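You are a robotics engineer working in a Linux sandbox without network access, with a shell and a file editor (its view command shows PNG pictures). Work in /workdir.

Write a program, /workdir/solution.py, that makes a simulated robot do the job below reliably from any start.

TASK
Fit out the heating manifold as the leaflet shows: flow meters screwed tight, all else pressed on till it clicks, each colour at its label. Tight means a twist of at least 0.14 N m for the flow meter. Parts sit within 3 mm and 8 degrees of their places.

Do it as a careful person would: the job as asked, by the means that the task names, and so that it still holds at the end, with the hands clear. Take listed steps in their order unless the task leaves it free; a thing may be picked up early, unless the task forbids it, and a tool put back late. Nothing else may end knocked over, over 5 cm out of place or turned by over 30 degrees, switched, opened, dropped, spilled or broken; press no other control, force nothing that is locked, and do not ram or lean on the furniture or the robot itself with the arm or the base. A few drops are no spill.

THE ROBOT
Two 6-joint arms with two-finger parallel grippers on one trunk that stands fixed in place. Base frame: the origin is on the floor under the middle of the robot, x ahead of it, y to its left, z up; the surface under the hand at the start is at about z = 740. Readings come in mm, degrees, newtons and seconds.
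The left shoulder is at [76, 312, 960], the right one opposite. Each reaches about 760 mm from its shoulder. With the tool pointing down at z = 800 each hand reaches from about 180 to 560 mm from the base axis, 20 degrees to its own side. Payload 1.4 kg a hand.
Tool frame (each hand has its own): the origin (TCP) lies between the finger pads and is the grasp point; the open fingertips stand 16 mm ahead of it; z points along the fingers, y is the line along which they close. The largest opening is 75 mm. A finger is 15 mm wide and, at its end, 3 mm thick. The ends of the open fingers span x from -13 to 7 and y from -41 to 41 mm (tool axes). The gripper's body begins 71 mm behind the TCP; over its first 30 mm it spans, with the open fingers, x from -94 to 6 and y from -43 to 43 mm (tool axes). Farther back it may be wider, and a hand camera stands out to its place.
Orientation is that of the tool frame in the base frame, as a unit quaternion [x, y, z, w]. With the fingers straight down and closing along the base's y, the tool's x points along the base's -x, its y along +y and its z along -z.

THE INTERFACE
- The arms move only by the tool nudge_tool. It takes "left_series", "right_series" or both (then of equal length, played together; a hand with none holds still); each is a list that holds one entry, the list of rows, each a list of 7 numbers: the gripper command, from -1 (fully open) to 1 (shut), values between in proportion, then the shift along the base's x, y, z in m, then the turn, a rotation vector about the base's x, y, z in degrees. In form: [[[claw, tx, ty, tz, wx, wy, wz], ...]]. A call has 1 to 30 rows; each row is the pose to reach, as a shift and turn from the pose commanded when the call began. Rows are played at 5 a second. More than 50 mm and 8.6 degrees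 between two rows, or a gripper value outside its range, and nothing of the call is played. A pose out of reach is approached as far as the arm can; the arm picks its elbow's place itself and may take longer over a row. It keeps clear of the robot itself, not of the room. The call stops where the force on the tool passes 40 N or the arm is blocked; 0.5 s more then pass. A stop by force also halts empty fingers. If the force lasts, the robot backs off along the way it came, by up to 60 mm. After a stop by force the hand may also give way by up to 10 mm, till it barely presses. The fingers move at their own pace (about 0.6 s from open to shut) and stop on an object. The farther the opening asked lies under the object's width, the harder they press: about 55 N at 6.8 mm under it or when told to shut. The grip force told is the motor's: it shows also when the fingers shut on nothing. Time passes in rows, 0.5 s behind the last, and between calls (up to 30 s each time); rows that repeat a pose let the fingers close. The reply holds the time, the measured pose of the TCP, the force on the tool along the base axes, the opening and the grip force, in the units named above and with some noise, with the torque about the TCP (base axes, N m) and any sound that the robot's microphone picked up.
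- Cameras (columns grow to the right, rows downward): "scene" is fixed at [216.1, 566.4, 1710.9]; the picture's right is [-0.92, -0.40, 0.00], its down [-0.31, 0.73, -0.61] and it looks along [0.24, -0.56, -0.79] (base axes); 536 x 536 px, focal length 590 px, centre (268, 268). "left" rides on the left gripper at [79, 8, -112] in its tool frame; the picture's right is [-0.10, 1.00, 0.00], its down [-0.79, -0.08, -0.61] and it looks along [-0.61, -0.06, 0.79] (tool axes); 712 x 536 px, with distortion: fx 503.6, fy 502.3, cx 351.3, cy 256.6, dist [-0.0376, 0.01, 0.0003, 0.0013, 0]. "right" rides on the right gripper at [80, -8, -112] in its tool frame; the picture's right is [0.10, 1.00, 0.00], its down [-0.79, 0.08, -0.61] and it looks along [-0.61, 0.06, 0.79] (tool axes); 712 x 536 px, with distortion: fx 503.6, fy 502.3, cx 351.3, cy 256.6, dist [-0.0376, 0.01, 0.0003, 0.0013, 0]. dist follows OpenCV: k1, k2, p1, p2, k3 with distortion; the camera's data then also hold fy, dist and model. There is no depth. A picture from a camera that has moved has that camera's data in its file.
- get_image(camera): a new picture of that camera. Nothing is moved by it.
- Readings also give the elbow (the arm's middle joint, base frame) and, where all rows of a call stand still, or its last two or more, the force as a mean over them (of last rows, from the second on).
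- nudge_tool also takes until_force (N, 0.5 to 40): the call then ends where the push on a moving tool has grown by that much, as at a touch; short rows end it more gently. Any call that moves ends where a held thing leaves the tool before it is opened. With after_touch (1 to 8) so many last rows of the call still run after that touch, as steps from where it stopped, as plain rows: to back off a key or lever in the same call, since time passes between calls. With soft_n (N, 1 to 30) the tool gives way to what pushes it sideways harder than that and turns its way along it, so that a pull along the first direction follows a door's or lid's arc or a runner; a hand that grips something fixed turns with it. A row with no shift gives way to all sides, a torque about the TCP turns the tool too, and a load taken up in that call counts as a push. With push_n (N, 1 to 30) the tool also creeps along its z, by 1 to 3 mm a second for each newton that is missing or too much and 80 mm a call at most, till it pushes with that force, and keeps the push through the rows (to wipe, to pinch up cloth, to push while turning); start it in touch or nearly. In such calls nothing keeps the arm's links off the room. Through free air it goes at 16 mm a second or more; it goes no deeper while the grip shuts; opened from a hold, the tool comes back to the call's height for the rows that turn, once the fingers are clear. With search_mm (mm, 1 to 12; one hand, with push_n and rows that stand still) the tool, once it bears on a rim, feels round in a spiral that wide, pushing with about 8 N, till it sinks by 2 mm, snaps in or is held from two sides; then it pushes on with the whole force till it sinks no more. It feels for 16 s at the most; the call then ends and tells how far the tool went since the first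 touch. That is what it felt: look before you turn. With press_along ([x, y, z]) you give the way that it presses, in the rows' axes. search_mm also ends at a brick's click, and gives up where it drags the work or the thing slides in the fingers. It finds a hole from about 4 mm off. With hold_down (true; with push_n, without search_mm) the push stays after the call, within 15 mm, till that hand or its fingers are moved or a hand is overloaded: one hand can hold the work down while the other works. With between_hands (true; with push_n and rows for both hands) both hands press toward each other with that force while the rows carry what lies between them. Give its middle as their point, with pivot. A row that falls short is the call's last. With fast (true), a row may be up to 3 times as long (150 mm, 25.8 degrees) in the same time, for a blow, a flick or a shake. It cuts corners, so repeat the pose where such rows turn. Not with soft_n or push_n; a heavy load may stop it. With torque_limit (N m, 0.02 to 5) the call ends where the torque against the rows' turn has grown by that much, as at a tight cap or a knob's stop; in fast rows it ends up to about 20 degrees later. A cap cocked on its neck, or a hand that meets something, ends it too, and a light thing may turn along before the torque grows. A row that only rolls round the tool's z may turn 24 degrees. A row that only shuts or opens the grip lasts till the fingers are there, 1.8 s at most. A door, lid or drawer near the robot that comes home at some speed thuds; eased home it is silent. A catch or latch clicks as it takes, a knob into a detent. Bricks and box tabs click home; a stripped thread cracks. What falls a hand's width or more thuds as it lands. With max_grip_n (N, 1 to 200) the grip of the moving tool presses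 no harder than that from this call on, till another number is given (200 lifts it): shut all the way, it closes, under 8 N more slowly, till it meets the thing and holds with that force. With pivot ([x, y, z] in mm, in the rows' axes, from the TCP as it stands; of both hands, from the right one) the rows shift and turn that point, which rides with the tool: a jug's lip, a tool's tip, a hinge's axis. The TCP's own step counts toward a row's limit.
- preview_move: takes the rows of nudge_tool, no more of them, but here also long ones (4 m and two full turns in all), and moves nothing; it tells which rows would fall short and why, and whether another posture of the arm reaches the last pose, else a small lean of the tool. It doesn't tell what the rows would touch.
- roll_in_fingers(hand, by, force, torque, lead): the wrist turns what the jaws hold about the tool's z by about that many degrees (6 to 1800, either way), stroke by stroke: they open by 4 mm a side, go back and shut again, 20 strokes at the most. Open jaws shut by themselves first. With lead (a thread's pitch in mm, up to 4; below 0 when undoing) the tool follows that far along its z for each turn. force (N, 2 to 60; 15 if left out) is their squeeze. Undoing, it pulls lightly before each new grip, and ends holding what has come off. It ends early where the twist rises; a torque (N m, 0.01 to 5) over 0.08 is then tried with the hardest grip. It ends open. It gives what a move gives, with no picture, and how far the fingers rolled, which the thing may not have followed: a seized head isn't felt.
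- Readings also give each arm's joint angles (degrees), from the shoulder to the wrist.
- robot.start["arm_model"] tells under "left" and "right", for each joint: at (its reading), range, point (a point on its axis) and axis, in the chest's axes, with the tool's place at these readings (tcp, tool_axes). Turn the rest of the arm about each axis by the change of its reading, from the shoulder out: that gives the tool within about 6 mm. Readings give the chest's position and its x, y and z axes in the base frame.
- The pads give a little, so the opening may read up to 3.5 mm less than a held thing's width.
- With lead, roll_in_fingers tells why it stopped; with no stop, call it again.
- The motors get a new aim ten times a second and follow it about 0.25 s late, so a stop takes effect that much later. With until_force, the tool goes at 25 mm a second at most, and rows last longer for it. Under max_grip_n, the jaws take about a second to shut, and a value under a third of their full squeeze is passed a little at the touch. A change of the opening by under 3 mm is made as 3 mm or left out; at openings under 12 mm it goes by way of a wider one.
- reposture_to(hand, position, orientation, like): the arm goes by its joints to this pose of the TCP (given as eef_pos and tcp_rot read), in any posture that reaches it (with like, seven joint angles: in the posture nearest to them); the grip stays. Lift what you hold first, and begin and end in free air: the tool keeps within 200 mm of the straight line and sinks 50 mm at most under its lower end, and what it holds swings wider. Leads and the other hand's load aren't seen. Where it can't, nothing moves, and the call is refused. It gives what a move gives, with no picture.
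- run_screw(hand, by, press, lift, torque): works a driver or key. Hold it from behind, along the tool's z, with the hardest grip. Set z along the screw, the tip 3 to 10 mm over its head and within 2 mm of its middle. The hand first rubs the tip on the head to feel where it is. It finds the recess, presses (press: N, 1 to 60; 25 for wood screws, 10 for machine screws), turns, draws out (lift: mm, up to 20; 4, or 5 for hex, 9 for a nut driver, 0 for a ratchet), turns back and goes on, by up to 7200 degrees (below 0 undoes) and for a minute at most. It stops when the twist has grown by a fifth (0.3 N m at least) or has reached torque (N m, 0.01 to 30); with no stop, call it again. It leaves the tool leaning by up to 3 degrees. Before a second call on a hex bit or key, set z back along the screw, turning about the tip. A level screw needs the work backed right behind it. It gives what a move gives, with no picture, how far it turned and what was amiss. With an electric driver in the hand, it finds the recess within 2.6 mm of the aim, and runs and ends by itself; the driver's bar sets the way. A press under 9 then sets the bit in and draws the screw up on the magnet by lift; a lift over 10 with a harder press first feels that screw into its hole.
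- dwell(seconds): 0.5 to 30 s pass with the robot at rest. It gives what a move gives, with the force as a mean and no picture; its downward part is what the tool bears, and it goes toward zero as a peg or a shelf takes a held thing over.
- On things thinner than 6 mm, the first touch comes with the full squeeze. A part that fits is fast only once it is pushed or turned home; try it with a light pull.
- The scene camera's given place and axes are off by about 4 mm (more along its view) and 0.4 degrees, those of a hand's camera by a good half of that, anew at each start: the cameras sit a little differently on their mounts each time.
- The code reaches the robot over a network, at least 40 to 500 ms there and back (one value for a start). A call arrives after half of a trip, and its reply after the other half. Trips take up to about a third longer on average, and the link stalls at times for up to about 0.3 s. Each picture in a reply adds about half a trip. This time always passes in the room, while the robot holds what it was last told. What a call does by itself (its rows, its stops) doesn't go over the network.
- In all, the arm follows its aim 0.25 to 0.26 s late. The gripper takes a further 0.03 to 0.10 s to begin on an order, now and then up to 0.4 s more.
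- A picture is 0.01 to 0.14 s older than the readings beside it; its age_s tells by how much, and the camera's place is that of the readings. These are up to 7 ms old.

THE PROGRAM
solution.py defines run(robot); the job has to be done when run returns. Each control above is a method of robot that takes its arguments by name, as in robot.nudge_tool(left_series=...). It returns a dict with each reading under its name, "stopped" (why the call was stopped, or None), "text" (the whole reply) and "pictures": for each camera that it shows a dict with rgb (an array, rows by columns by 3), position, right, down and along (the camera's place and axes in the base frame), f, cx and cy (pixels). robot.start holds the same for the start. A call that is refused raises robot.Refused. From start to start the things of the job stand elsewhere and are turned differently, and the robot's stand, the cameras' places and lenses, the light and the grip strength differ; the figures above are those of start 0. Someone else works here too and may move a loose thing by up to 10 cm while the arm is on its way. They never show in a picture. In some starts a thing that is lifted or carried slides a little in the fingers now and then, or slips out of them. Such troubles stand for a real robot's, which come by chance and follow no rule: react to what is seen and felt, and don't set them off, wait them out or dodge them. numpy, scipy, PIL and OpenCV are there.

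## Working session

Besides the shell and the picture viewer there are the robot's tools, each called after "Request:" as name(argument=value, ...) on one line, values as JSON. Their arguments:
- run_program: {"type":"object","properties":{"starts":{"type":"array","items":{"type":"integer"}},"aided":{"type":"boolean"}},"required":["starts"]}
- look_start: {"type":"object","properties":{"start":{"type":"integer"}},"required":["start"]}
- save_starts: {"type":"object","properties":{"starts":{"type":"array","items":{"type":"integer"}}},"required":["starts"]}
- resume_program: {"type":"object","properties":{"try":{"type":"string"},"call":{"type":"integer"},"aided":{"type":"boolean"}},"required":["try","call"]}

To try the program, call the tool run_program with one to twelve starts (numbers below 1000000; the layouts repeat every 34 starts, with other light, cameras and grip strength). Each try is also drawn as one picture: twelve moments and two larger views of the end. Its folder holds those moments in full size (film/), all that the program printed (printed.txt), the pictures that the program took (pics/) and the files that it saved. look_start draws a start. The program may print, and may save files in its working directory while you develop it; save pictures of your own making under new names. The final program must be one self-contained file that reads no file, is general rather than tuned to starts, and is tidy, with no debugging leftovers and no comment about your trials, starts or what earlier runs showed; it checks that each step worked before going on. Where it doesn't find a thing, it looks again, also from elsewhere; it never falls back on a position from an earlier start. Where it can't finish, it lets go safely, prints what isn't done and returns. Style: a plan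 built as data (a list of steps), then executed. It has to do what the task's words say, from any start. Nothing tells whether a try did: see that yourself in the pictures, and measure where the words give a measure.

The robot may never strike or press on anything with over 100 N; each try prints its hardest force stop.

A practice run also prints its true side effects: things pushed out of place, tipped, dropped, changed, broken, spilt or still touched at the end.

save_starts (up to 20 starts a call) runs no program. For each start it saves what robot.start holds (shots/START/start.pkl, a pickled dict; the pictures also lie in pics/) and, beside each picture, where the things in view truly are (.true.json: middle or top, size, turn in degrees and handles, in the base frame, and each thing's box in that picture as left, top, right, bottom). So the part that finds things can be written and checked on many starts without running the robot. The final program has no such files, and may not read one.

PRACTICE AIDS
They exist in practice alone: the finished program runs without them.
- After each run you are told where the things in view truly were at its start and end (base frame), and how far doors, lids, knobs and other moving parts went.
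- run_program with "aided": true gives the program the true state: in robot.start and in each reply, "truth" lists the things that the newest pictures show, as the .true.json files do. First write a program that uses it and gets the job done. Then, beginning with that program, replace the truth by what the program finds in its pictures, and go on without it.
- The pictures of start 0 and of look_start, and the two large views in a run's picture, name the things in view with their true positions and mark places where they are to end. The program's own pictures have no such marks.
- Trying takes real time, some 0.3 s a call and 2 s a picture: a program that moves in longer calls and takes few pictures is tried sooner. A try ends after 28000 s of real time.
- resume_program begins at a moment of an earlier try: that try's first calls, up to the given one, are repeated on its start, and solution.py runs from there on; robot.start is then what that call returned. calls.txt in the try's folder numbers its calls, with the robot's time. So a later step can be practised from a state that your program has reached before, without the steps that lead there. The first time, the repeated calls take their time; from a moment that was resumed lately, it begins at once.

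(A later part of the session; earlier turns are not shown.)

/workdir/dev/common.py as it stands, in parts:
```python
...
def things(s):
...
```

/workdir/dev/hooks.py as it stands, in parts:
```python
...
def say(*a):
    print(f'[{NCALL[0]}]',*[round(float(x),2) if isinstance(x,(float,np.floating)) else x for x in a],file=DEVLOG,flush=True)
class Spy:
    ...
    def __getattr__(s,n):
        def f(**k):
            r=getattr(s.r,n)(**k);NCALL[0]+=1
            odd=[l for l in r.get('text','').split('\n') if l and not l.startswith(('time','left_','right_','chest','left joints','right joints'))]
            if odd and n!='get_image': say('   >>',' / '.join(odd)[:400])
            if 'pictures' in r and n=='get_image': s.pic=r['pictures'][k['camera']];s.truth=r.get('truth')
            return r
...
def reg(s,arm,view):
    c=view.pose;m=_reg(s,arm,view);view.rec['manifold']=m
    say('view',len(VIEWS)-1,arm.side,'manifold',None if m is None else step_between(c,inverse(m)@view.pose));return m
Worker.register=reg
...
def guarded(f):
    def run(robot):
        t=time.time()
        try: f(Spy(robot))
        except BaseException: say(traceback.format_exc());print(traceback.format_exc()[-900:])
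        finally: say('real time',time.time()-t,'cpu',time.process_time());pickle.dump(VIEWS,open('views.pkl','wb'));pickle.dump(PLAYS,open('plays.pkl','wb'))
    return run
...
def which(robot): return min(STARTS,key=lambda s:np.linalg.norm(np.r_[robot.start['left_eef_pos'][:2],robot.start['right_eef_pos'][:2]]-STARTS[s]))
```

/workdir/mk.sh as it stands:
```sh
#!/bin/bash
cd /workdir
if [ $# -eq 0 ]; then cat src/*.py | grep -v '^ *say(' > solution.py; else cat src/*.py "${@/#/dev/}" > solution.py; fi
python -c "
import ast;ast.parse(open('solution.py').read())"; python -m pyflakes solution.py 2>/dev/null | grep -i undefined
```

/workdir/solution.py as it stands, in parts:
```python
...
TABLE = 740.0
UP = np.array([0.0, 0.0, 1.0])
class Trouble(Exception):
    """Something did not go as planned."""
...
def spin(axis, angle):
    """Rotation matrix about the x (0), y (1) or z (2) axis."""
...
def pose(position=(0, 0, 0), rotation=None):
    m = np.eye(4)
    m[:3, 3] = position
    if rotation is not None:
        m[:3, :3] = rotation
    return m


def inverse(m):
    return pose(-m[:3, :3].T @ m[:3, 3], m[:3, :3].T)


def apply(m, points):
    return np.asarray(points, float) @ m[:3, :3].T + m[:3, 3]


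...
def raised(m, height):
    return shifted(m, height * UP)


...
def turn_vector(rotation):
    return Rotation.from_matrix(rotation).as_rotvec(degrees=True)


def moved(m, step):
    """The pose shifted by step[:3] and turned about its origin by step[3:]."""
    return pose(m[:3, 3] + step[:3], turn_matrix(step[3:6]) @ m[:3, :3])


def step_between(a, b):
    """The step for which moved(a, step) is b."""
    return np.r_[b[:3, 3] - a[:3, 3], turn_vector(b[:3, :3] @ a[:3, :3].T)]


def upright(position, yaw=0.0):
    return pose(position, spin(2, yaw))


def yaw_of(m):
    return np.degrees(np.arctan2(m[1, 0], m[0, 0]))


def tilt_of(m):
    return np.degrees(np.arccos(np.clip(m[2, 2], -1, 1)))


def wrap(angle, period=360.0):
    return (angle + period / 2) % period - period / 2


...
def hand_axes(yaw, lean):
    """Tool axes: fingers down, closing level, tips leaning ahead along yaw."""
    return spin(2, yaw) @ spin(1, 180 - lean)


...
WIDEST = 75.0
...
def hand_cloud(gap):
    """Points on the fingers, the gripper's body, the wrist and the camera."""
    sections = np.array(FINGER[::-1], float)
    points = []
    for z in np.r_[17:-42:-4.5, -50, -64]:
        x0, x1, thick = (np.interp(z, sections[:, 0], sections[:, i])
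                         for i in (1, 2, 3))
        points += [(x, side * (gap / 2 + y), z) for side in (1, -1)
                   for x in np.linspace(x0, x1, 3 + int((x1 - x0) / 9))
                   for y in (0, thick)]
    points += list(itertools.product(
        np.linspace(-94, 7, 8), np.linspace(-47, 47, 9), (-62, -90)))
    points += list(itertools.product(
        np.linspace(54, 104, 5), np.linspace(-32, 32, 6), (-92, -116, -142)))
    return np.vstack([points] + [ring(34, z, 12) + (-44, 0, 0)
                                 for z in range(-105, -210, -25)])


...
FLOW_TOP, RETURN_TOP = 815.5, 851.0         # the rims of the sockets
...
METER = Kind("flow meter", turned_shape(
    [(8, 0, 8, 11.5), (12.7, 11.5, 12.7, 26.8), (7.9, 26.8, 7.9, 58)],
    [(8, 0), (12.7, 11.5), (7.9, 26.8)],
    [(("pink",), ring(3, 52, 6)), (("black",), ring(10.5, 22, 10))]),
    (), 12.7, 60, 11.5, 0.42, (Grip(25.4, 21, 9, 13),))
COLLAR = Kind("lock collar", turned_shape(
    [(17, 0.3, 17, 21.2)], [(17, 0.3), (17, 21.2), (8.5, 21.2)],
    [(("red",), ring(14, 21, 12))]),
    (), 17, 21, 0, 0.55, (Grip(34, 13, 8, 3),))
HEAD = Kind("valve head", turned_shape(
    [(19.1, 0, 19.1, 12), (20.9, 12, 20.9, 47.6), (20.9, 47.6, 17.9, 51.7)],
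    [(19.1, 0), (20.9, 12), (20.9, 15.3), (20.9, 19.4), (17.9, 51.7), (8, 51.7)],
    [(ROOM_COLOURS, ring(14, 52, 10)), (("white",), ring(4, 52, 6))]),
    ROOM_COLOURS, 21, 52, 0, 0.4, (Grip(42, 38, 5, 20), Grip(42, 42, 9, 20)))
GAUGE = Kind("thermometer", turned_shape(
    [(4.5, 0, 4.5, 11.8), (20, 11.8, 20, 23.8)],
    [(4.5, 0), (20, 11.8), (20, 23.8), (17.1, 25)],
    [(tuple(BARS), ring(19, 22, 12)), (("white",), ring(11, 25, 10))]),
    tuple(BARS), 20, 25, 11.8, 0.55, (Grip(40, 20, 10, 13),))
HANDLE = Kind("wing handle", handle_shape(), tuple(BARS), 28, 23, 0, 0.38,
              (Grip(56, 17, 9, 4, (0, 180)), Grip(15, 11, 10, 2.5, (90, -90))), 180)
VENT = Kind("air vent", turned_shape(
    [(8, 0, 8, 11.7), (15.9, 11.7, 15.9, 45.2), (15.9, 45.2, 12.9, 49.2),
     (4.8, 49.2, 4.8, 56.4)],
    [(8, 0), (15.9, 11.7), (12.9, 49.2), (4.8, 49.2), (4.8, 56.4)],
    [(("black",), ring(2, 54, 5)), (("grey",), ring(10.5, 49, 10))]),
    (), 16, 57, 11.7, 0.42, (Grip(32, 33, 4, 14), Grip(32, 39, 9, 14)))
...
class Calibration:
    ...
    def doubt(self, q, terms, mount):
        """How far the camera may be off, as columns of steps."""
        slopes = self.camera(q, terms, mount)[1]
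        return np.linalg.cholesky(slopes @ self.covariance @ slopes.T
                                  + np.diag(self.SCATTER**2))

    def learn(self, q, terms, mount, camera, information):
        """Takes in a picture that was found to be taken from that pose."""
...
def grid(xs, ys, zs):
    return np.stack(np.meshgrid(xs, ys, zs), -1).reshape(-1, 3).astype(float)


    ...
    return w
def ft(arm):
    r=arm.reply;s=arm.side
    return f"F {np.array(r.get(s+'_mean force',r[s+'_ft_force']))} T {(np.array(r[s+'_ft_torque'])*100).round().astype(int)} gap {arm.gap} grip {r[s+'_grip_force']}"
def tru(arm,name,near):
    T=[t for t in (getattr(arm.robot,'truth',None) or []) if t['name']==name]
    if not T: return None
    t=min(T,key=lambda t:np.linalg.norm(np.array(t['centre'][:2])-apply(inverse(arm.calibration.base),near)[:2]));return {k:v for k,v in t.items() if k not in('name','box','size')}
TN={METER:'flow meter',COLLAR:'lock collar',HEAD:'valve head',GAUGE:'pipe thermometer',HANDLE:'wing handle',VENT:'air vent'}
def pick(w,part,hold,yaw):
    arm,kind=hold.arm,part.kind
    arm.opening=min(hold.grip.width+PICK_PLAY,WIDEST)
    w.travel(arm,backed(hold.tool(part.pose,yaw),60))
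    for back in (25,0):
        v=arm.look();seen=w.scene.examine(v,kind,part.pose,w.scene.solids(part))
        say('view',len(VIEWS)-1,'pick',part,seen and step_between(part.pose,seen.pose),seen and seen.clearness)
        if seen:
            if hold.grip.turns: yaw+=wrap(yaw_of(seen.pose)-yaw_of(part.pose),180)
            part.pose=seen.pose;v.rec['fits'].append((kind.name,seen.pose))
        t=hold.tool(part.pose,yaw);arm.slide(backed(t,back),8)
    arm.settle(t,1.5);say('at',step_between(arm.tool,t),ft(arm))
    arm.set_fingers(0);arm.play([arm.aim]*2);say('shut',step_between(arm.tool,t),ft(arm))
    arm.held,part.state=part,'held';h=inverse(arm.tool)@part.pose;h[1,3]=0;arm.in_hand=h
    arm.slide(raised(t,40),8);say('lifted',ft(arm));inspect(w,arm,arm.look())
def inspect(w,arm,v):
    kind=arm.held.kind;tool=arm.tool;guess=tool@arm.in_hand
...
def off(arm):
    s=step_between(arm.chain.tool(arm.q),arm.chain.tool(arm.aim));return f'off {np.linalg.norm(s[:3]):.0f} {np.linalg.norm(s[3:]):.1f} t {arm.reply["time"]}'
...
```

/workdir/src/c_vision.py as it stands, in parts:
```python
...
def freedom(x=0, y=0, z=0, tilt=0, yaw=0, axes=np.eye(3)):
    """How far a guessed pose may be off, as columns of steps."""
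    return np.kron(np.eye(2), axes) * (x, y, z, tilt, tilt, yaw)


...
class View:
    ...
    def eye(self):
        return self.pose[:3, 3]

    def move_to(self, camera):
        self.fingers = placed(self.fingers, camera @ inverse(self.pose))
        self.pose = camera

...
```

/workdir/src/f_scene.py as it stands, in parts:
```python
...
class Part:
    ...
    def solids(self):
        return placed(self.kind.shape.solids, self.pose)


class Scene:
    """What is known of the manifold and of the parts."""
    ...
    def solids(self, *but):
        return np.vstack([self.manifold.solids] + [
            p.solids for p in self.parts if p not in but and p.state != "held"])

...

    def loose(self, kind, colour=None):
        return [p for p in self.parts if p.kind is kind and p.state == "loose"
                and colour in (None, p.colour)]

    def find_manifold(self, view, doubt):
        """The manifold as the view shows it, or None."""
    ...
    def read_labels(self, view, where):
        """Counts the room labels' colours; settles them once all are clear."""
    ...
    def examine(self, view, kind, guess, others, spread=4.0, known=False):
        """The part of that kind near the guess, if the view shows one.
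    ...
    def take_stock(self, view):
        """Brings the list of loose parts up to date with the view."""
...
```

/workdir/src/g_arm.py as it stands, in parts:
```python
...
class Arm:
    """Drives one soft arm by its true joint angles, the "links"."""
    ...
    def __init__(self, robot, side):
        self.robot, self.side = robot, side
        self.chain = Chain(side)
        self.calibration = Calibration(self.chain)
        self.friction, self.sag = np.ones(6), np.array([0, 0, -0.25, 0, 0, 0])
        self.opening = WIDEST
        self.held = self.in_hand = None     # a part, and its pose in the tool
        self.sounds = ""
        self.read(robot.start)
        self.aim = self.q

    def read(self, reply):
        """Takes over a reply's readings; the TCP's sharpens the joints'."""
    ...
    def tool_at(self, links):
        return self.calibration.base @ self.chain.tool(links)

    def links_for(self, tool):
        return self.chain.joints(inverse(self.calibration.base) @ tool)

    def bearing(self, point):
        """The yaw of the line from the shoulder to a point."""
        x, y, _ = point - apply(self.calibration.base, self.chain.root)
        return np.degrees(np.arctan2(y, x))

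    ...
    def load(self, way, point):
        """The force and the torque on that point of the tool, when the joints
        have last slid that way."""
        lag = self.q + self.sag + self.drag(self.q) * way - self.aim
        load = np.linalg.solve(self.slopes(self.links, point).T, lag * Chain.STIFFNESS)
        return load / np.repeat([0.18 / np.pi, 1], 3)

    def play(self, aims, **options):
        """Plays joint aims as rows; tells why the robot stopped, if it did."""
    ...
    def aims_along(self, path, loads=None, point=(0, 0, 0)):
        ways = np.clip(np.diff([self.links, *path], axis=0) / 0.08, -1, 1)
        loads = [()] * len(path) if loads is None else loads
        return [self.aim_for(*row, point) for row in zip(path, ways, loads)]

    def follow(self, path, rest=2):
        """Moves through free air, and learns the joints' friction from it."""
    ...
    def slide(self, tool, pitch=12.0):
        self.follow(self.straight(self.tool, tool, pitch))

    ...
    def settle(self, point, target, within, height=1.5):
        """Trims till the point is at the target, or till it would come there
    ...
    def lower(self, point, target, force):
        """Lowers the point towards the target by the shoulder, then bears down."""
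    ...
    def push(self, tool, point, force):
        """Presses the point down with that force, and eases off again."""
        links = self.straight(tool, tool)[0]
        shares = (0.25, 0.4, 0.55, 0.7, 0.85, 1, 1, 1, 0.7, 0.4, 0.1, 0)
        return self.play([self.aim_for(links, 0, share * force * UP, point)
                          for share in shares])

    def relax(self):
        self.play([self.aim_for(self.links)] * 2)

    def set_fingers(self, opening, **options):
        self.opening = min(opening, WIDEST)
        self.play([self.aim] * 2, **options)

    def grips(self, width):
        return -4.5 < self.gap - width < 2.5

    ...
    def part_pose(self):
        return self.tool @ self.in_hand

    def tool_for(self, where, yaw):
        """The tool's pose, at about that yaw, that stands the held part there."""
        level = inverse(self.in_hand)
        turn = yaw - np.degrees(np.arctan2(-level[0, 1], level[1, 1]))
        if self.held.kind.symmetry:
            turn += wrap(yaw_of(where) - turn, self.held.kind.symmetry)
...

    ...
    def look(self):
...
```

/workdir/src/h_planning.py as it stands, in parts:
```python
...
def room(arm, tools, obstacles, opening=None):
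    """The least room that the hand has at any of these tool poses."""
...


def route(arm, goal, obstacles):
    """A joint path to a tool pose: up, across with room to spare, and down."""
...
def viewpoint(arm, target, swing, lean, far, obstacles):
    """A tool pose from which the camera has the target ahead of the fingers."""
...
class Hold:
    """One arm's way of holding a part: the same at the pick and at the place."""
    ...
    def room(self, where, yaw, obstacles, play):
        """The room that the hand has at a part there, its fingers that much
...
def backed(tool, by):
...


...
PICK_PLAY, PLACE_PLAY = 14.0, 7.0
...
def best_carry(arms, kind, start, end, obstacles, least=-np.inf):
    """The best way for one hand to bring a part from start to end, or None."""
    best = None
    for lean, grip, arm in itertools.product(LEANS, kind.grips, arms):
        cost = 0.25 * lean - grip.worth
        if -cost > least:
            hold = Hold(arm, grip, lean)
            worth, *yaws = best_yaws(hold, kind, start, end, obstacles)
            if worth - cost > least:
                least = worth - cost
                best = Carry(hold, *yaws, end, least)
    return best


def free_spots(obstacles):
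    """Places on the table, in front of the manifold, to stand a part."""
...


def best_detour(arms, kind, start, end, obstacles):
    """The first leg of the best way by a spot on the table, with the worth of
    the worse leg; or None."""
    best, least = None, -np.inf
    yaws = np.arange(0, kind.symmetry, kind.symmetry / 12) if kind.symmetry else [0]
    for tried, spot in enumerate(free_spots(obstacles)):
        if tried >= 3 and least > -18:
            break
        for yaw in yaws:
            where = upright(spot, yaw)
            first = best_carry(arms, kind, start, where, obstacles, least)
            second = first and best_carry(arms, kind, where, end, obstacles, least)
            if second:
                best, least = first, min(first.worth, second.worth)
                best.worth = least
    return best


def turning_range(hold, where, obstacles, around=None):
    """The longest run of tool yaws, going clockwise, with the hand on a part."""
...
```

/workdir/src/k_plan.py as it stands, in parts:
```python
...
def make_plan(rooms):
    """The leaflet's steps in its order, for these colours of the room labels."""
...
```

View /workdir/tmp/a.png

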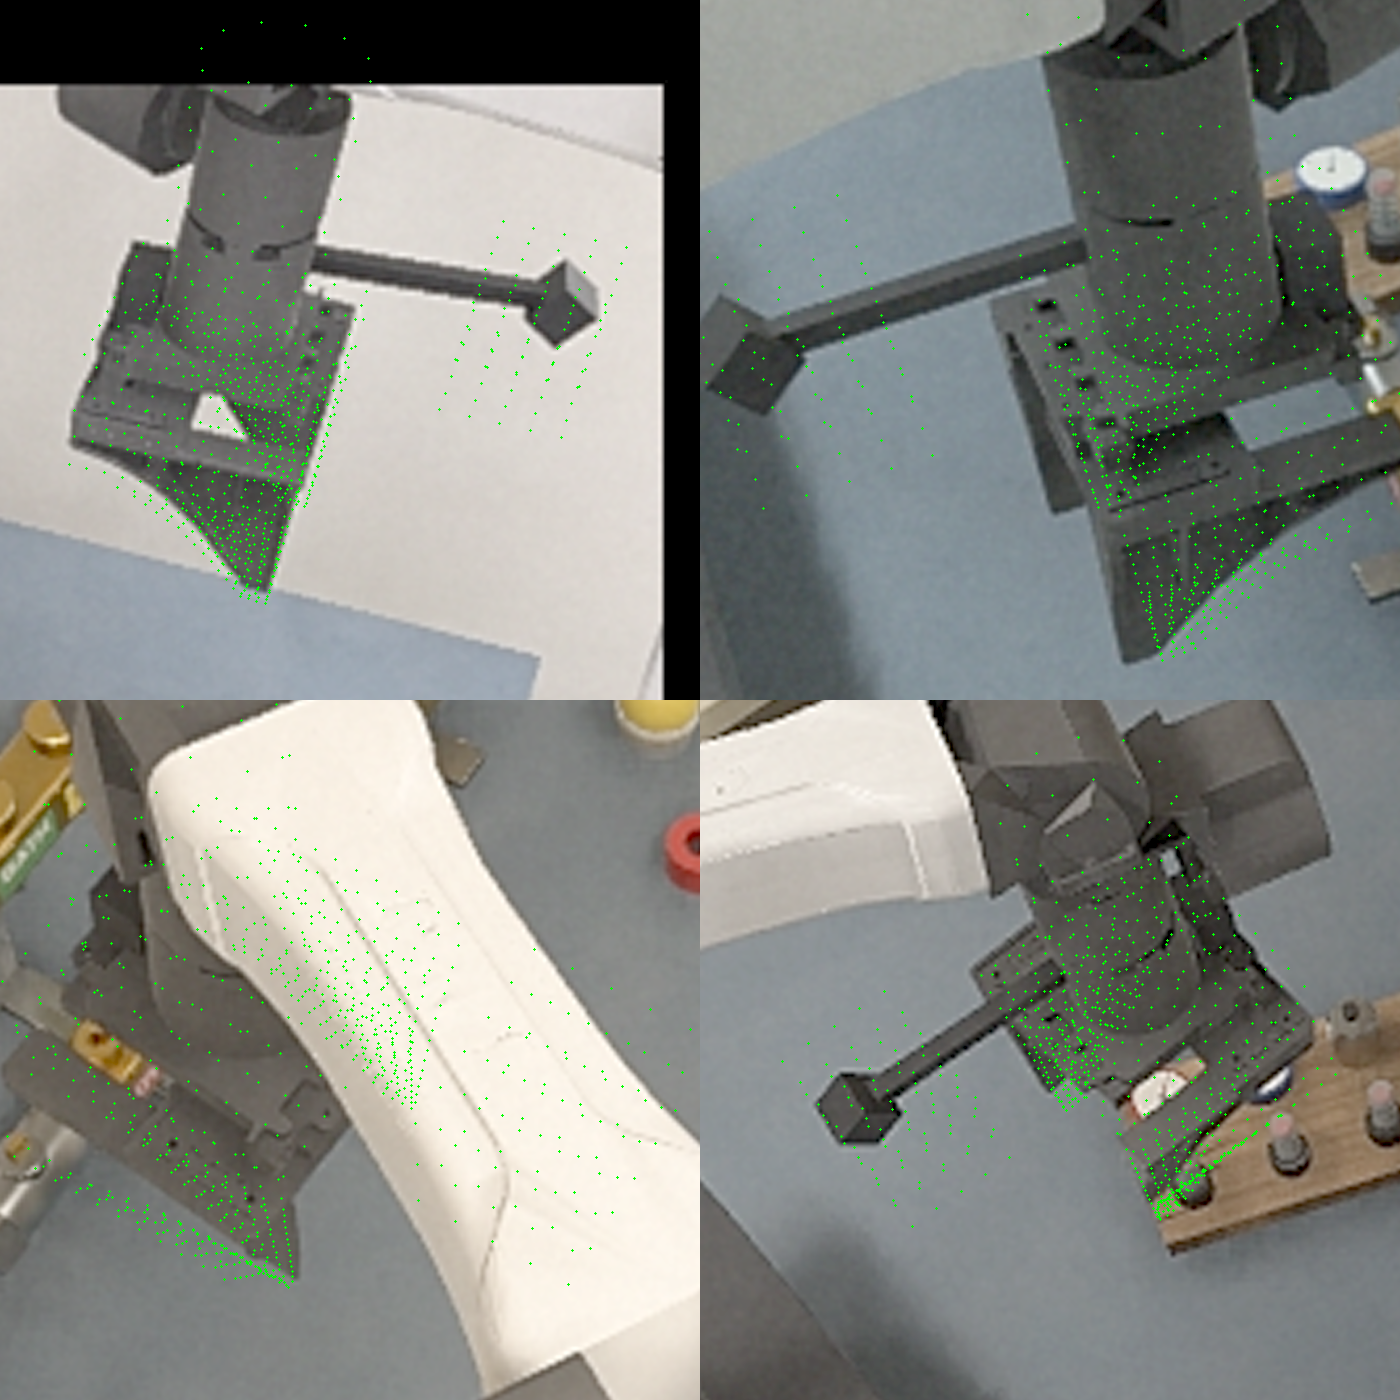

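```bash
cd /workdir && python - <<'E'
p='src/c_vision.py';s=open(p).read()
s=s.replace('''    points += list(itertools.product(
        np.linspace(54, 104, 5), np.linspace(-32, 32, 6), (-92, -116, -142)))
''','''    points += list(itertools.product((72, 88, 104), (-22, 0, 22), (-105, -123, -141)))
    points += list(itertools.product(range(0, 72, 12), (-12, 12), [-119]))
''')
open(p,'w').write(s)
E
cat > src/i_worker.py <<'E'


# ------------------------------------------------------------------ looking

class Lookout:
    """Both arms, with what they know of the scene and their ways to learn more."""

    # Views of the manifold: target x and y, swing off the bearing, lean, range.
    CALIBRATION_VIEWS = [(0, 70, 10, 22, 320), (0, 60, 45, 12, 290), (0, 100, -35, 15, 280),
                         (-10, 0, 0, 8, 300), (20, -40, 20, 38, 260), (0, 150, 40, 32, 260),
                         (-30, 20, -25, 36, 240)]
    # Views of the table: target x and y, swing off the bearing.
    TABLE_VIEWS = {"left": [(-170, 360, 0), (-80, 380, 0), (20, 370, 0)],
                   "right": [(-230, -170, 0), (-220, -330, 0), (-120, -370, 0),
                             (-20, -340, 0), (110, -330, 0), (110, -200, 35)]}

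    def __init__(self, robot):
        self.scene = Scene()
        self.arms = self.left, self.right = Arm(robot, "left"), Arm(robot, "right")
        self.out = set(self.arms)       # the arms that are not parked

    def park(self, arm):
        if arm in self.out:
            arm.follow(route(arm, arm.tool_at(Arm.PARKED), self.scene.obstacles()))
            self.out.remove(arm)

    def travel(self, arm, tool):
        for other in self.arms:
            if other is not arm:
                self.park(other)
        self.out.add(arm)
        arm.follow(route(arm, tool, self.scene.obstacles()))

    def look_at(self, arm, target, swing, lean, far):
        tool = viewpoint(arm, np.array(target, float), swing, lean, far,
                         self.scene.obstacles())
        if tool is None:
            return None
        self.travel(arm, tool)
        return arm.look()

    def register(self, arm, view):
        """Learns from the manifold in the view, and tells where it seems to be."""
        fit = self.scene.find_manifold(view, arm.calibration.doubt(*arm.sight))
        if fit is None:
            return None
        camera = inverse(fit.pose) @ view.pose
        arm.calibration.learn(*arm.sight, camera, fit.information)
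        view.move_to(arm.calibration.camera(*arm.sight)[0])
        return view.pose @ inverse(camera)

    def calibrate(self, arm):
        hand = arm.chain.sense[0] * -1
        pending = [(x, hand * y + 30 * (hand < 0), hand * swing, lean, far)
                   for x, y, swing, lean, far in self.CALIBRATION_VIEWS] * 2
        for x, y, *view in pending:
            view = self.look_at(arm, (x, y, FLOW_TOP), *view)
            manifold = view and self.register(arm, view)
            if manifold is not None:
                self.scene.read_labels(view, manifold)
            if len(arm.calibration.sights) >= len(self.CALIBRATION_VIEWS):
                return
        if len(arm.calibration.sights) < 4:
            raise Trouble(f"the {arm.side} camera does not find the manifold")

    def scan(self, arm, x, y, swing):
        view = self.look_at(arm, (x, y, TABLE + 20), swing, 14, 340)
        if view:
            self.scene.take_stock(view)

    def survey(self):
        """Finds the manifold, its labels' colours and the parts."""
        for arm in self.arms:
            arm.calibration.root[:3, 3] = apply(self.left.calibration.base, arm.chain.root)
            self.calibrate(arm)
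            for view in self.TABLE_VIEWS[arm.side]:
                self.scan(arm, *view)
        if not self.scene.rooms:
            raise Trouble("the labels' colours cannot be made out")

    def find(self, kind, colour, wanted, around=None):
        """The loose parts of that sort; looks about while too few are known."""
        targets = grid(range(-240, 200, 120), range(-440, 500, 125), 0)[:, :2]
        around = (0, 380 if kind.spigot else -260) if around is None else around[:2]
        targets = sorted(targets, key=lambda target: np.linalg.norm(target - around))
        views = [(*around, 0), (*around, 35), (*around, -35)]
        views += [(*target, 25 * (-1)**n) for n, target in enumerate(targets)]
        for x, y, swing in views:
            if len(self.scene.loose(kind, colour)) >= wanted:
                break
            self.scan(self.left if y > 60 else self.right, x, y, swing)
        return sorted(self.scene.loose(kind, colour), key=lambda p: -p.clearness)[:wanted]

    def inspect(self, arm, view, shift=0.0):
        """Finds how the held part sits in the fingers, where it may have slid."""
        kind, others = arm.held.kind, self.scene.solids()
        axes = spin(2, yaw_of(arm.tool))
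        free = freedom(2.5, 1.2, 1.5, 2.5, 3 * (kind is HANDLE), axes)
        middle = pose((0, 0, kind.height / 2))

        def attempt(x=0, z=0, tilt=0):
            centre = moved(arm.part_pose @ middle, np.r_[axes @ (x, 0, z), axes[:, 1] * tilt])
            return view.fit(kind.shape, centre @ inverse(middle), free, others, 10, centre[:3, 3])

        fit = attempt()
        if fit.support < kind.support:
            fit = max([fit] + [attempt(*slide) for slide in itertools.product(
                (-6, 0, 6), (-12, -6, 0, 6), (-12, 0, 12))], key=lambda f: f.support)
        say("held", len(VIEWS) - 1, np.kron(np.eye(2), axes.T) @ step_between(arm.part_pose, fit.pose), fit.support, fit.count, "tilt", tilt_of(fit.pose), note(view, kind, fit))
        if fit.support > 0.75 * kind.support:
            arm.in_hand = inverse(arm.tool) @ fit.pose
E
cat > src/j_fitter.py <<'E'


# ------------------------------------------------------------------ fitting

class Fitter(Lookout):
    """Carries out the steps of the plan."""

    FORCES = (25, 31, 37)   # for a part to click, tried in turn
    PITCH = 1.6             # of a flow meter's thread
    # Where to try for a socket, off its seen place.
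    PECKS = [(0, 0), (0, 0), (1.5, 0), (-1.5, 0), (0, 1.5), (0, -1.5), (2.5, 0), (-2.5, 0)]

    def carry_out(self, step, wanted):
        """Does one step; wanted parts of its sort should still be loose."""
        for _ in range(8):
            try:
                if step.part is None:
                    self.mount(step, wanted)
                if step.part.state == "seated":
                    self.tighten(step)
                return
            except Trouble as trouble:
                print(f"{step}: {trouble}")
                say("TROUBLE", step, trouble)
                self.recover()
        raise Trouble(f"gave up trying to {step}")

    def recover(self):
        """Gets both hands empty and off the things."""
        for arm in self.arms:
            if arm.held and not arm.grips(arm.grip.width):
                self.scene.parts.remove(arm.held)
                self.last_seen, arm.held = arm.tool[:3, 3], None
            if arm.held:
                self.put_aside(arm)

    def mount(self, step, wanted):
        """Brings a part to the step's seat, by way of the table if need be."""
        for _ in range(3):
            parts = self.find(step.kind, step.colour, wanted, self.last_seen)
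            if not parts:
                raise Trouble("no such part is to be found")
            part, carry = self.choose(parts, step.seat)
            say("CARRY", step, part.pose[:3, 3], show(carry), carry.place[:3, 3])
            arm = carry.hold.arm
            self.pick(part, carry)
            if carry.place is not step.seat:
                self.set_down(arm, carry.place, carry.place_yaw)
                continue
            seat = self.insert(arm, step, carry.place_yaw)
            self.release(arm, seat)
            step.part, part.pose = part, step.seat
            return
        raise Trouble("no hand can bring the part to its place")

    def choose(self, parts, seat):
        """The part that is easiest to bring to the seat, and its next carry."""
        best = None
        for search, enough in ((best_carry, -16), (best_detour, -np.inf)):
            for part in parts:
                carry = search(self.arms, part.kind, part.pose, seat,
                               self.scene.obstacles(part),
                               best[1].worth + (search is best_detour) * 4 if best else -np.inf)
                best = (part, carry) if carry else best
            if best and best[1].worth > enough:
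                return best
        raise Trouble("no hand can get at the part")

    def pick(self, part, carry):
        hold, yaw, kind = carry.hold, carry.pick_yaw, part.kind
        arm = hold.arm
        arm.opening, arm.grip = min(hold.grip.width + PICK_PLAY, WIDEST), hold.grip
        self.last_seen = part.pose[:3, 3]
        self.travel(arm, backed(hold.tool(part.pose, yaw), 60))
        for back in (25, 0):
            view = arm.look()
            seen = self.scene.examine(view, kind, part.pose, self.scene.solids(part), known=True)
            say("pick", len(VIEWS) - 1, part, seen and step_between(part.pose, seen.pose), seen and seen.clearness, note(view, kind, seen))
            if seen and seen.colour == part.colour:
                yaw += wrap(yaw_of(seen.pose) - yaw_of(part.pose), 180) * (kind is HANDLE)
                part.pose = seen.pose
            elif back:
                self.scene.parts.remove(part)
                self.scene.take_stock(view)
                raise Trouble("the part is not where it was")
            tool = hold.tool(part.pose, yaw)
            arm.slide(backed(tool, back), 8)
        point = np.array([0, 0, hold.grip.pad])
        arm.settle(point, apply(tool, point), 1.0)
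        say("at", step_between(arm.tool, tool), ft(arm))
        arm.set_fingers(0, max_grip_n=200)
        say("shut", step_between(arm.tool, tool), ft(arm))
        if not arm.grips(hold.grip.width):
            arm.set_fingers(hold.grip.width + PICK_PLAY)
            arm.slide(backed(arm.tool, 60))
            raise Trouble("the fingers missed the part")
        arm.held, part.state = part, "held"
        arm.in_hand = inverse(arm.tool) @ part.pose
        arm.in_hand[1, 3] = 0
        arm.slide(raised(tool, 35), 8)
        self.inspect(arm, arm.look())

    def set_down(self, arm, spot, yaw):
        """Stands the held part on the table."""
        self.travel(arm, arm.tool_for(raised(spot, 20), yaw))
        self.inspect(arm, arm.look())
        arm.slide(arm.tool_for(raised(spot, 5), yaw), 5)
        foot = arm.in_hand[:3, 3]
        arm.lower(foot, arm.part_pose[:3, 3] * (1, 1, 0) + (TABLE - 4) * UP, 2)
        say("down", rel(arm, spot), ft(arm))
        part, where = arm.held, arm.part_pose
        self.release(arm, upright((*where[:2, 3], TABLE), yaw_of(where)))
        part.state = "loose"

    def put_aside(self, arm):
        """Stands the held part on the nearest free spot that the hand reaches."""
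        obstacles, here = self.scene.obstacles(), arm.part_pose
        for spot in sorted(free_spots(obstacles), key=lambda s: np.linalg.norm(s - here[:3, 3])):
            where = upright(spot, yaw_of(here) + arm.bearing(spot) - yaw_of(arm.tool) - 180)
            tool = arm.tool_for(where, arm.bearing(spot))
            if (all(arm.links_for(raised(tool, up)) is not None for up in (0, 40))
                    and room(arm, [tool], obstacles) > 5):
                return self.set_down(arm, where, arm.bearing(spot))
        raise Trouble("there is nowhere to put the part down")

    def sight(self, arm, seat):
        """Where the seat is, by a picture that also shows the held part."""
        view = arm.look()
        manifold = self.register(arm, view)
        self.inspect(arm, view)
        return seat if manifold is None else manifold @ seat

    def insert(self, arm, step, yaw):
        """Gets the held part into its socket, and presses it home if it clicks."""
        kind, part = step.kind, arm.held
        self.travel(arm, arm.tool_for(raised(step.seat, kind.rim + 25), yaw))
        seat = self.sight(arm, step.seat)
        for peck in self.PECKS:
            arm.slide(arm.tool_for(raised(seat, kind.rim + 6), yaw), 5)
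            seat = self.sight(arm, step.seat)
            foot = arm.in_hand[:3, 3]
            mouth = apply(seat, (*peck, kind.rim))
            arm.settle(foot, mouth, 0.45, height=np.inf)
            say("over", rel(arm, raised(seat, kind.rim)), ft(arm))
            arm.lower(foot, mouth - 8 * UP, 4)
            depth = mouth[2] - arm.part_pose[2, 3]
            say("landed", rel(arm, raised(seat, kind.rim)), ft(arm))
            say("DEV", devlook(self, arm, step))
            if depth > (3.5 if kind in (METER, COLLAR) else 1.0):
                if step.fastening == "screw in":
                    part.state = "seated"
                    return raised(seat, kind.bite)
                if self.press(arm, seat, yaw):
                    say("DEV", devlook(self, arm, step))
                    part.state = "fast"
                    return seat
        arm.slide(arm.tool_for(raised(seat, kind.rim + 20), yaw), 5)
        raise Trouble("the part does not go home")

    def press(self, arm, seat, yaw):
        """Pushes harder and harder till the part clicks."""
        kind = arm.held.kind
        if kind.rim > 20:
            arm.slide(arm.tool_for(raised(seat, kind.bite), yaw), 4)
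            say("slid", rel(arm, seat), ft(arm))
        if arm.part_pose[2, 3] - seat[2, 3] > kind.bite + 8:
            return False
        for force in self.FORCES:
            stopped = arm.push(arm.tool_for(seat, yaw), arm.in_hand[:3, 3], force)
            say("pushed", force, rel(arm, seat), ft(arm), stopped)
            if "snap" in arm.sounds or "click" in arm.sounds:
                return True
        return False

    def release(self, arm, where):
        """Lets the held part go where it stands, and backs off."""
        part = arm.held
        arm.relax()
        arm.held, part.pose = None, where
        arm.set_fingers(arm.grip.width + PLACE_PLAY + 2)
        arm.slide(backed(arm.tool, 55), 7)
        say("DEV", devlook(self, arm, None, part))

    def tighten(self, step):
        pass
E
python - <<'E'
p='/workdir/src/j_fitter.py';s=open(p).read()
s=s.replace('''    def carry_out(self, step, wanted):''','''    last_seen = None        # where the part in hand, or next to be, was last

    def carry_out(self, step, wanted):''')
open(p,'w').write(s)
p='/workdir/src/h_planning.py';s=open(p).read()
s=s.replace('''def best_detour(arms, kind, start, end, obstacles):''','''def best_detour(arms, kind, start, end, obstacles, least=-np.inf):''').replace("    best, least = None, -np.inf\n    yaws","    best = None\n    yaws")
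open(p,'w').write(s)
p='/workdir/src/f_scene.py';s=open(p).read()
s=s.replace('''    def loose(self, kind, colour=None):
        return [p for p in self.parts if p.kind is kind and p.state == "loose"
                and colour in (None, p.colour)]''','''    def loose(self, kind, colour=""):
        return [p for p in self.parts
                if (p.kind, p.colour, p.state) == (kind, colour, "loose")]''')
open(p,'w').write(s)
p='/workdir/src/g_arm.py';s=open(p).read()
s=s.replace('''        self.held = self.in_hand = None     # a part, and its pose in the tool
''','''        self.held = self.in_hand = None     # a part, and its pose in the tool
        self.grip = None
''')
open(p,'w').write(s)
p='/workdir/dev/hooks.py';s=open(p).read()
s=s.replace('Worker','Lookout')
s=s.replace("if l and not l.startswith(('time',","if l and not l.startswith(('stops so','time',")
s=s.replace("say('view',len(VIEWS)-1,arm.side,'manifold',None if m is None else step_between(c,inverse(m)@view.pose));return m","\n    if m is None or np.linalg.norm(step_between(c,inverse(m)@view.pose)[:3])>1.5: say('view',len(VIEWS)-1,arm.side,'manifold',None if m is None else step_between(c,inverse(m)@view.pose))\n    return m".lstrip('\n')[4:])
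s+='''
def ft(arm):
    r=arm.reply;s=arm.side
    return f"F {np.array(r.get(s+'_mean force',r[s+'_ft_force']))} T {(np.array(r[s+'_ft_torque'])*100).round().astype(int)} gap {arm.gap} grip {r[s+'_grip_force']} t {r['time']}"
TN={METER:'flow meter',COLLAR:'lock collar',HEAD:'valve head',GAUGE:'pipe thermometer',HANDLE:'wing handle',VENT:'air vent'}
def tru(arm,kind,near):
    T=[t for t in (getattr(arm.robot,'truth',None) or []) if t['name']==TN[kind]]
    if not T: return None
    t=min(T,key=lambda t:np.linalg.norm(np.array(t['centre'][:2])-apply(inverse(arm.calibration.base),near)[:2]));return [t['centre'],t['yaw'],t['tilt'],t['foot_top_z']]
def note(view,kind,fit):
    if fit: view.rec['fits'].append((kind.name,fit.pose))
    return ''
def show(c): return c and f'{c.hold.arm.side[0]} g{c.hold.grip.width:.0f}/{c.hold.grip.height} lean {c.hold.lean} {c.pick_yaw:.0f}>{c.place_yaw:.0f} w {c.worth:.1f}'
def rel(arm,seat):
    p=arm.part_pose;return np.r_[p[:3,3]-seat[:3,3],turn_vector(p[:3,:3]@spin(2,-yaw_of(p)))[:2]]
LOOKS=[True]
def devlook(w,arm,step,part=None):
    if not LOOKS[0]: return ''
    v=arm.look();f=w.scene.find_manifold(v,arm.calibration.doubt(*arm.sight));m=f.pose if f else np.eye(4);v.rec['manifold']=m
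    kind=(part or arm.held).kind;g=part.pose if part else arm.part_pose;ax=spin(2,yaw_of(arm.tool)+180)
    fit=v.fit(kind.shape,g,freedom(2.5,2,2.5,2.5,5*(kind is HANDLE),ax),w.scene.solids(part),10,apply(g,(0,0,kind.height/2)));note(v,kind,fit)
    ref=step.seat if step else part.pose;p=inverse(m)@fit.pose;v.rec['ref']=ref
    return f"view {len(VIEWS)-1} seen(ahead,left,up) {ax.T@(p[:3,3]-ref[:3,3])} believed {ax.T@((inverse(m)@g)[:3,3]-ref[:3,3])} tilt {tilt_of(p):.1f} yaw {yaw_of(p):.0f} sup {fit.support:.2f} {f is not None} {tru(arm,kind,g[:3,3])}"
'''
open(p,'w').write(s)
E
cat > dev/exp7.py <<'E'

def twist_test(w,step,grips):
    part=step.part;ob=w.scene.obstacles(part)
    hold,yaws=max(((h,turning_range(h,step.seat,ob)) for a in [w.left] for l in (18,22,26) for h in [Hold(a,METER.grips[0],l)]),key=lambda x:len(x[1]))
    arm=hold.arm;yaws=np.array(yaws[1:-1]);say('range',hold.lean,yaws[0],yaws[-1]);turned=0;point=np.array([0,0,hold.grip.pad])
    where=lambda: raised(step.seat,max(0,5-turned*1.6/360))
    arm.opening=37;w.travel(arm,backed(hold.tool(where(),yaws[0]),50));arm.slide(hold.tool(where(),yaws[0]),8)
    def turn(Y):
        nonlocal turned
        path=[]
        for y in Y[1:]: turned+=abs(Y[1]-Y[0]);path.append(arm.links_for(hold.tool(where(),y)))
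        aims=arm.aims_along(path,[(0,0,2)]*len(path),point);st=arm.play(aims+aims[-1:]*2)
        L=arm.load(np.clip((path[-1]-path[-2])/.08,-1,1),point);say('turn',turned,'lag',wrap(yaw_of(arm.tool)-180-Y[-1]),step_between(hold.tool(where(),Y[-1]),arm.tool)[:3],'load',L[:3],(L[3:]*100).round(),ft(arm),st)
    for grip in grips:
        t=hold.tool(where(),yaws[0]);arm.settle(point,apply(t,point),.8);arm.set_fingers(0,max_grip_n=grip);arm.play([arm.aim]*2);say('shut',grip,ft(arm))
        Y=yaws if grip==grips[0] else yaws[:8]
        if turned<600: turn(Y)
        else:
            for i in range(0,len(Y)-1,3): turn(Y[i:i+4])
        arm.look();say(tru(arm,METER,step.seat[:3,3]))
        arm.relax();arm.set_fingers(37);arm.follow([arm.links_for(hold.tool(where(),y)) for y in Y[-2::-1]])
    arm.slide(backed(arm.tool,55),7);part.state='fast'
def portrait(w):
    w.park(w.left);w.park(w.right);a,b=w.left,w.right;b.opening=47
    for yaw,lean in ((45,20),(110,20),(-20,20),(45,55)):
        t=pose((-190,-110,860),hand_axes(yaw,lean));b.follow(route(b,t,w.scene.obstacles()))
        for la,z,y in ((45,960,130),(60,900,150)):
            try: a.follow(route(a,pose((-230,y,z),hand_axes(-80,la)),w.scene.obstacles()))
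            except Trouble as e: say(e);continue
            v=a.look();v.rec['other']=b.tool;say('portrait',len(VIEWS)-1)
        a.follow(route(a,a.tool_at(Arm.PARKED),w.scene.obstacles()))
    b.follow(route(b,b.tool_at(Arm.PARKED),w.scene.obstacles()))
def main(robot):
    k=which(robot)%4;w=Fitter(robot);w.survey();P=make_plan(w.scene.rooms)
    say([str(p) for p in w.scene.parts])
    if k==0: w.carry_out(P[0],4);twist_test(w,P[0],[10]*9+[14,18,24,30,40,200]);w.carry_out(P[4],4)
    if k==1:
        portrait(w)
        for i in (8,9,12,13): w.carry_out(P[i],1)
    if k==2:
        for i in (14,15): w.carry_out(P[i],1)
    if k==3:
        for i in (16,17): w.carry_out(P[i],18-i)
    for arm in w.arms: w.park(arm)
run=guarded(main)
E
./mk.sh hooks.py exp7.py; sed -n '/^def reg/,/^Lookout.register/p' solution.py
```

```text
def reg(s,arm,view):
    c=view.pose;m=_reg(s,arm,view);view.rec['manifold']=m
    if m is None or np.linalg.norm(step_between(c,inverse(m)@view.pose)[:3])>1.5: say('view',len(VIEWS)-1,arm.side,'manifold',None if m is None else step_between(c,inverse(m)@view.pose))
    return m
Lookout.register=reg
```

Request:
run_program(starts=[0,1,2,3], aided=true)

```text
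start 0: the program ran to its end; ended at 391 s after 218 calls; force stops 0; side effects: mf meter2 is still touched; picture: runs/015_start0/film.png
truly, at the start (base frame, mm): flow meter middle [422.0, 259.0, 777.0], turned -80.0 degrees; flow meter middle [483.0, 270.0, 777.0], turned -80.0 degrees; flow meter middle [544.0, 280.0, 777.0], turned -80.0 degrees; flow meter middle [606.0, 291.0, 777.0], turned -80.0 degrees; lock collar middle [400.0, -180.0, 750.0], turned -90.0 degrees; lock collar middle [424.0, -331.0, 750.0], turned -72.0 degrees; lock collar middle [683.0, -230.0, 750.0], turned -86.0 degrees; lock collar middle [538.0, -306.0, 750.0], turned -100.0 degrees; valve head middle [583.0, -385.0, 766.0], turned -91.0 degrees; valve head middle [334.0, -349.0, 766.0], turned -51.0 degrees; valve head middle [752.0, -348.0, 766.0], turned -75.0 degrees; valve head middle [515.0, -382.0, 766.0], turned -92.0 degrees; pipe thermometer middle [412.0, 319.0, 759.0], turned -80.0 degrees; pipe thermometer middle [473.0, 329.0, 759.0], turned -80.0 degrees; wing handle middle [464.0, -430.0, 752.0], turned -82.0 degrees; wing handle middle [513.0, -481.0, 752.0], turned -79.0 degrees
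truly, at the end (base frame, mm): flow meter middle [422.0, 259.0, 777.0], turned -80.0 degrees; flow meter middle [483.0, 270.0, 777.0], turned -80.0 degrees; flow meter middle [485.0, 5.0, 834.0], turned -128.0 degrees; flow meter middle [606.0, 291.0, 777.0], turned -80.0 degrees; lock collar middle [400.0, -180.0, 750.0], turned -90.0 degrees; lock collar middle [424.0, -331.0, 750.0], turned -72.0 degrees; lock collar middle [683.0, -230.0, 750.0], turned -86.0 degrees; lock collar middle [538.0, -306.0, 750.0], turned -100.0 degrees; valve head middle [583.0, -385.0, 766.0], turned -91.0 degrees; valve head middle [334.0, -349.0, 766.0], turned -51.0 degrees; valve head middle [752.0, -348.0, 766.0], turned -75.0 degrees; valve head middle [515.0, -382.0, 766.0], turned -92.0 degrees; pipe thermometer middle [412.0, 319.0, 759.0], turned -80.0 degrees; pipe thermometer middle [473.0, 329.0, 759.0], turned -80.0 degrees; wing handle middle [464.0, -430.0, 752.0], turned -82.0 degrees; wing handle middle [513.0, -481.0, 752.0], turned -79.0 degrees
Traceback (most recent call last):
  File "solution.py", line 1750, in run
    try: f(Spy(robot))
         ~^^^^^^^^^^^^
  File "solution.py", line 1819, in main
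    if k==0: w.carry_out(P[0],4);twist_test(w,P[0],[10]*9+[14,18,24,30,40,200]);w.carry_out(P[4],4)
                                 ~~~~~~~~~~^^^^^^^^^^^^^^^^^^^^^^^^^^^^^^^^^^^^
  File "solution.py", line 1802, in twist_test
    for i in range(0,len(Y)-1,3): turn(Y[i:i+4])
                                  ~~~~^^^^^^^^^^
  File "solution.py", line 1796, in turn
    L=arm.load(np.clip((path[-1]-path[-2])/.08,-1,1),point);say('turn',turned,'lag',wrap(yaw_of(arm.tool)-180-Y[-1]),step_between(hold.tool(where(),Y[-1]),arm.tool)[:3],'load',L[:3],(L[3:]*100).round(),ft(arm),st)
                                 ~~~~^^^^
IndexError: list index out of range

start 1: the program ran to its end; ended at 1544 s after 617 calls; force stops 0; side effects: none; picture: runs/015_start1/film.png
truly, at the start (base frame, mm): flow meter middle [393.0, 236.0, 777.0], turned -85.0 degrees; flow meter middle [455.0, 242.0, 777.0], turned -85.0 degrees; flow meter middle [516.0, 248.0, 777.0], turned -85.0 degrees; flow meter middle [578.0, 253.0, 777.0], turned -85.0 degrees; lock collar middle [292.0, -206.0, 750.0], turned -122.0 degrees; lock collar middle [500.0, -304.0, 750.0], turned -64.0 degrees; lock collar middle [586.0, -301.0, 750.0], turned -104.0 degrees; lock collar middle [641.0, -330.0, 750.0], turned -93.0 degrees; valve head middle [574.0, -386.0, 766.0], turned -78.0 degrees; valve head middle [378.0, -403.0, 766.0], turned -102.0 degrees; valve head middle [688.0, -400.0, 766.0], turned -60.0 degrees; valve head middle [496.0, -374.0, 766.0], turned -66.0 degrees; pipe thermometer middle [387.0, 296.0, 759.0], turned -85.0 degrees; pipe thermometer middle [449.0, 302.0, 759.0], turned -85.0 degrees; wing handle middle [471.0, -465.0, 752.0], turned -79.0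 degrees; wing handle middle [574.0, -483.0, 752.0], turned -123.0 degrees
truly, at the end (base frame, mm): flow meter middle [393.0, 236.0, 777.0], turned -85.0 degrees; flow meter middle [455.0, 242.0, 777.0], turned -85.0 degrees; flow meter middle [516.0, 248.0, 777.0], turned -85.0 degrees; flow meter middle [578.0, 253.0, 777.0], turned -85.0 degrees; lock collar middle [500.0, -304.0, 750.0], turned -64.0 degrees; lock collar middle [586.0, -301.0, 750.0], turned -104.0 degrees; lock collar middle [641.0, -330.0, 750.0], turned -93.0 degrees; valve head middle [585.0, 5.0, 864.0], turned -40.0 degrees; valve head middle [416.0, -360.0, 761.0], turned -39.0 degrees; valve head middle [688.0, -400.0, 766.0], turned -60.0 degrees; valve head middle [496.0, -374.0, 766.0], turned -66.0 degrees; pipe thermometer middle [387.0, 296.0, 759.0], turned -85.0 degrees; pipe thermometer middle [449.0, 302.0, 759.0], turned -85.0 degrees; wing handle middle [471.0, -465.0, 752.0], turned -79.0 degrees; wing handle middle [574.0, -483.0, 752.0], turned -123.0 degrees; air vent middle [511.0, 307.0, 775.0], turned -85.0 degrees
press on the yellow valve head at circuit 2: the right arm was stopped: stopped in row 6 (right hand): the held thing left the tool; the commanded pose is now the measured one
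press on the yellow valve head at circuit 2: no such part is to be found
press on the yellow valve head at circuit 2: no such part is to be found
press on the yellow valve head at circuit 2: no such part is to be found
press on the yellow valve head at circuit 2: no such part is to be found
press on the yellow valve head at circuit 2: no such part is to be found
press on the yellow valve head at circuit 2: no such part is to be found
press on the yellow valve head at circuit 2: no such part is to be found
Traceback (most recent call last):
  File "solution.py", line 1750, in run
    try: f(Spy(robot))
         ~^^^^^^^^^^^^
  File "solution.py", line 1822, in main
    for i in (8,9,12,13): w.carry_out(P[i],1)
                          ~~~~~~~~~~~^^^^^^^^
  File "solution.py", line 1516, in carry_out
    raise Trouble(f"gave up trying to {step}")
<run_path>.Trouble: gave up trying to press on the yellow valve head at circuit 2

start 2: the program ran to its end; ended at 333 s after 145 calls; force stops 0; side effects: none; picture: runs/015_start2/film.png
truly, at the start (base frame, mm): flow meter middle [377.0, 252.0, 777.0], turned -84.0 degrees; flow meter middle [439.0, 259.0, 777.0], turned -84.0 degrees; flow meter middle [500.0, 266.0, 777.0], turned -84.0 degrees; flow meter middle [562.0, 273.0, 777.0], turned -84.0 degrees; lock collar middle [315.0, -196.0, 750.0], turned -87.0 degrees; lock collar middle [493.0, -316.0, 750.0], turned -84.0 degrees; lock collar middle [558.0, -288.0, 750.0], turned -111.0 degrees; lock collar middle [658.0, -349.0, 750.0], turned -91.0 degrees; valve head middle [572.0, -374.0, 766.0], turned -72.0 degrees; valve head middle [373.0, -260.0, 766.0], turned -85.0 degrees; valve head middle [735.0, -393.0, 766.0], turned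 -102.0 degrees; valve head middle [414.0, -370.0, 766.0], turned -112.0 degrees; pipe thermometer middle [370.0, 311.0, 759.0], turned -84.0 degrees; pipe thermometer middle [432.0, 318.0, 759.0], turned -84.0 degrees; wing handle middle [487.0, -397.0, 752.0], turned -99.0 degrees; wing handle middle [602.0, -468.0, 752.0], turned -127.0 degrees
truly, at the end (base frame, mm): flow meter middle [377.0, 252.0, 777.0], turned -84.0 degrees; flow meter middle [439.0, 259.0, 777.0], turned -84.0 degrees; flow meter middle [500.0, 266.0, 777.0], turned -84.0 degrees; flow meter middle [562.0, 273.0, 777.0], turned -84.0 degrees; lock collar middle [315.0, -196.0, 750.0], turned -87.0 degrees; lock collar middle [493.0, -316.0, 750.0], turned -84.0 degrees; lock collar middle [558.0, -288.0, 750.0], turned -111.0 degrees; lock collar middle [658.0, -349.0, 750.0], turned -91.0 degrees; valve head middle [572.0, -374.0, 766.0], turned -72.0 degrees; valve head middle [373.0, -260.0, 766.0], turned -85.0 degrees; valve head middle [735.0, -393.0, 766.0], turned -102.0 degrees; valve head middle [414.0, -370.0, 766.0], turned -112.0 degrees; pipe thermometer middle [370.0, 311.0, 759.0], turned -84.0 degrees; pipe thermometer middle [432.0, 318.0, 759.0], turned -84.0 degrees; wing handle middle [485.0, 125.0, 818.0], turned 91.0 degrees; wing handle middle [585.0, 125.0, 854.0], turned 89.0 degrees
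press on the blue wing handle at the return bar: the part is not where it was

start 3: the program ran to its end; ended at 254 s after 142 calls; force stops 0; side effects: none; picture: runs/015_start3/film.png
truly, at the start (base frame, mm): flow meter middle [343.0, 224.0, 777.0], turned -73.0 degrees; flow meter middle [402.0, 241.0, 777.0], turned -73.0 degrees; flow meter middle [462.0, 259.0, 777.0], turned -73.0 degrees; flow meter middle [521.0, 277.0, 777.0], turned -73.0 degrees; lock collar middle [344.0, -223.0, 750.0], turned -90.0 degrees; lock collar middle [449.0, -305.0, 750.0], turned -82.0 degrees; lock collar middle [547.0, -298.0, 750.0], turned -78.0 degrees; lock collar middle [715.0, -264.0, 750.0], turned -101.0 degrees; valve head middle [562.0, -397.0, 766.0], turned -81.0 degrees; valve head middle [417.0, -398.0, 766.0], turned -109.0 degrees; valve head middle [703.0, -358.0, 766.0], turned -87.0 degrees; valve head middle [488.0, -367.0, 766.0], turned -77.0 degrees; pipe thermometer middle [326.0, 281.0, 759.0], turned -73.0 degrees; pipe thermometer middle [385.0, 299.0, 759.0], turned -73.0 degrees; wing handle middle [501.0, -478.0, 752.0], turned -79.0 degrees; wing handle middle [614.0, -465.0, 752.0], turned -73.0 degrees
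truly, at the end (base frame, mm): flow meter middle [343.0, 224.0, 777.0], turned -73.0 degrees; flow meter middle [402.0, 241.0, 777.0], turned -73.0 degrees; flow meter middle [462.0, 259.0, 777.0], turned -73.0 degrees; flow meter middle [521.0, 277.0, 777.0], turned -73.0 degrees; lock collar middle [344.0, -223.0, 750.0], turned -90.0 degrees; lock collar middle [449.0, -305.0, 750.0], turned -82.0 degrees; lock collar middle [547.0, -298.0, 750.0], turned -78.0 degrees; lock collar middle [715.0, -264.0, 750.0], turned -101.0 degrees; valve head middle [562.0, -397.0, 766.0], turned -81.0 degrees; valve head middle [417.0, -398.0, 766.0], turned -109.0 degrees; valve head middle [703.0, -358.0, 766.0], turned -87.0 degrees; valve head middle [488.0, -367.0, 766.0], turned -77.0 degrees; pipe thermometer middle [326.0, 281.0, 759.0], turned -73.0 degrees; pipe thermometer middle [385.0, 299.0, 759.0], turned -73.0 degrees; wing handle middle [501.0, -478.0, 752.0], turned -79.0 degrees; wing handle middle [614.0, -465.0, 752.0], turned -73.0 degrees
press on the air vent at the flow bar: the left arm finds no free way
```

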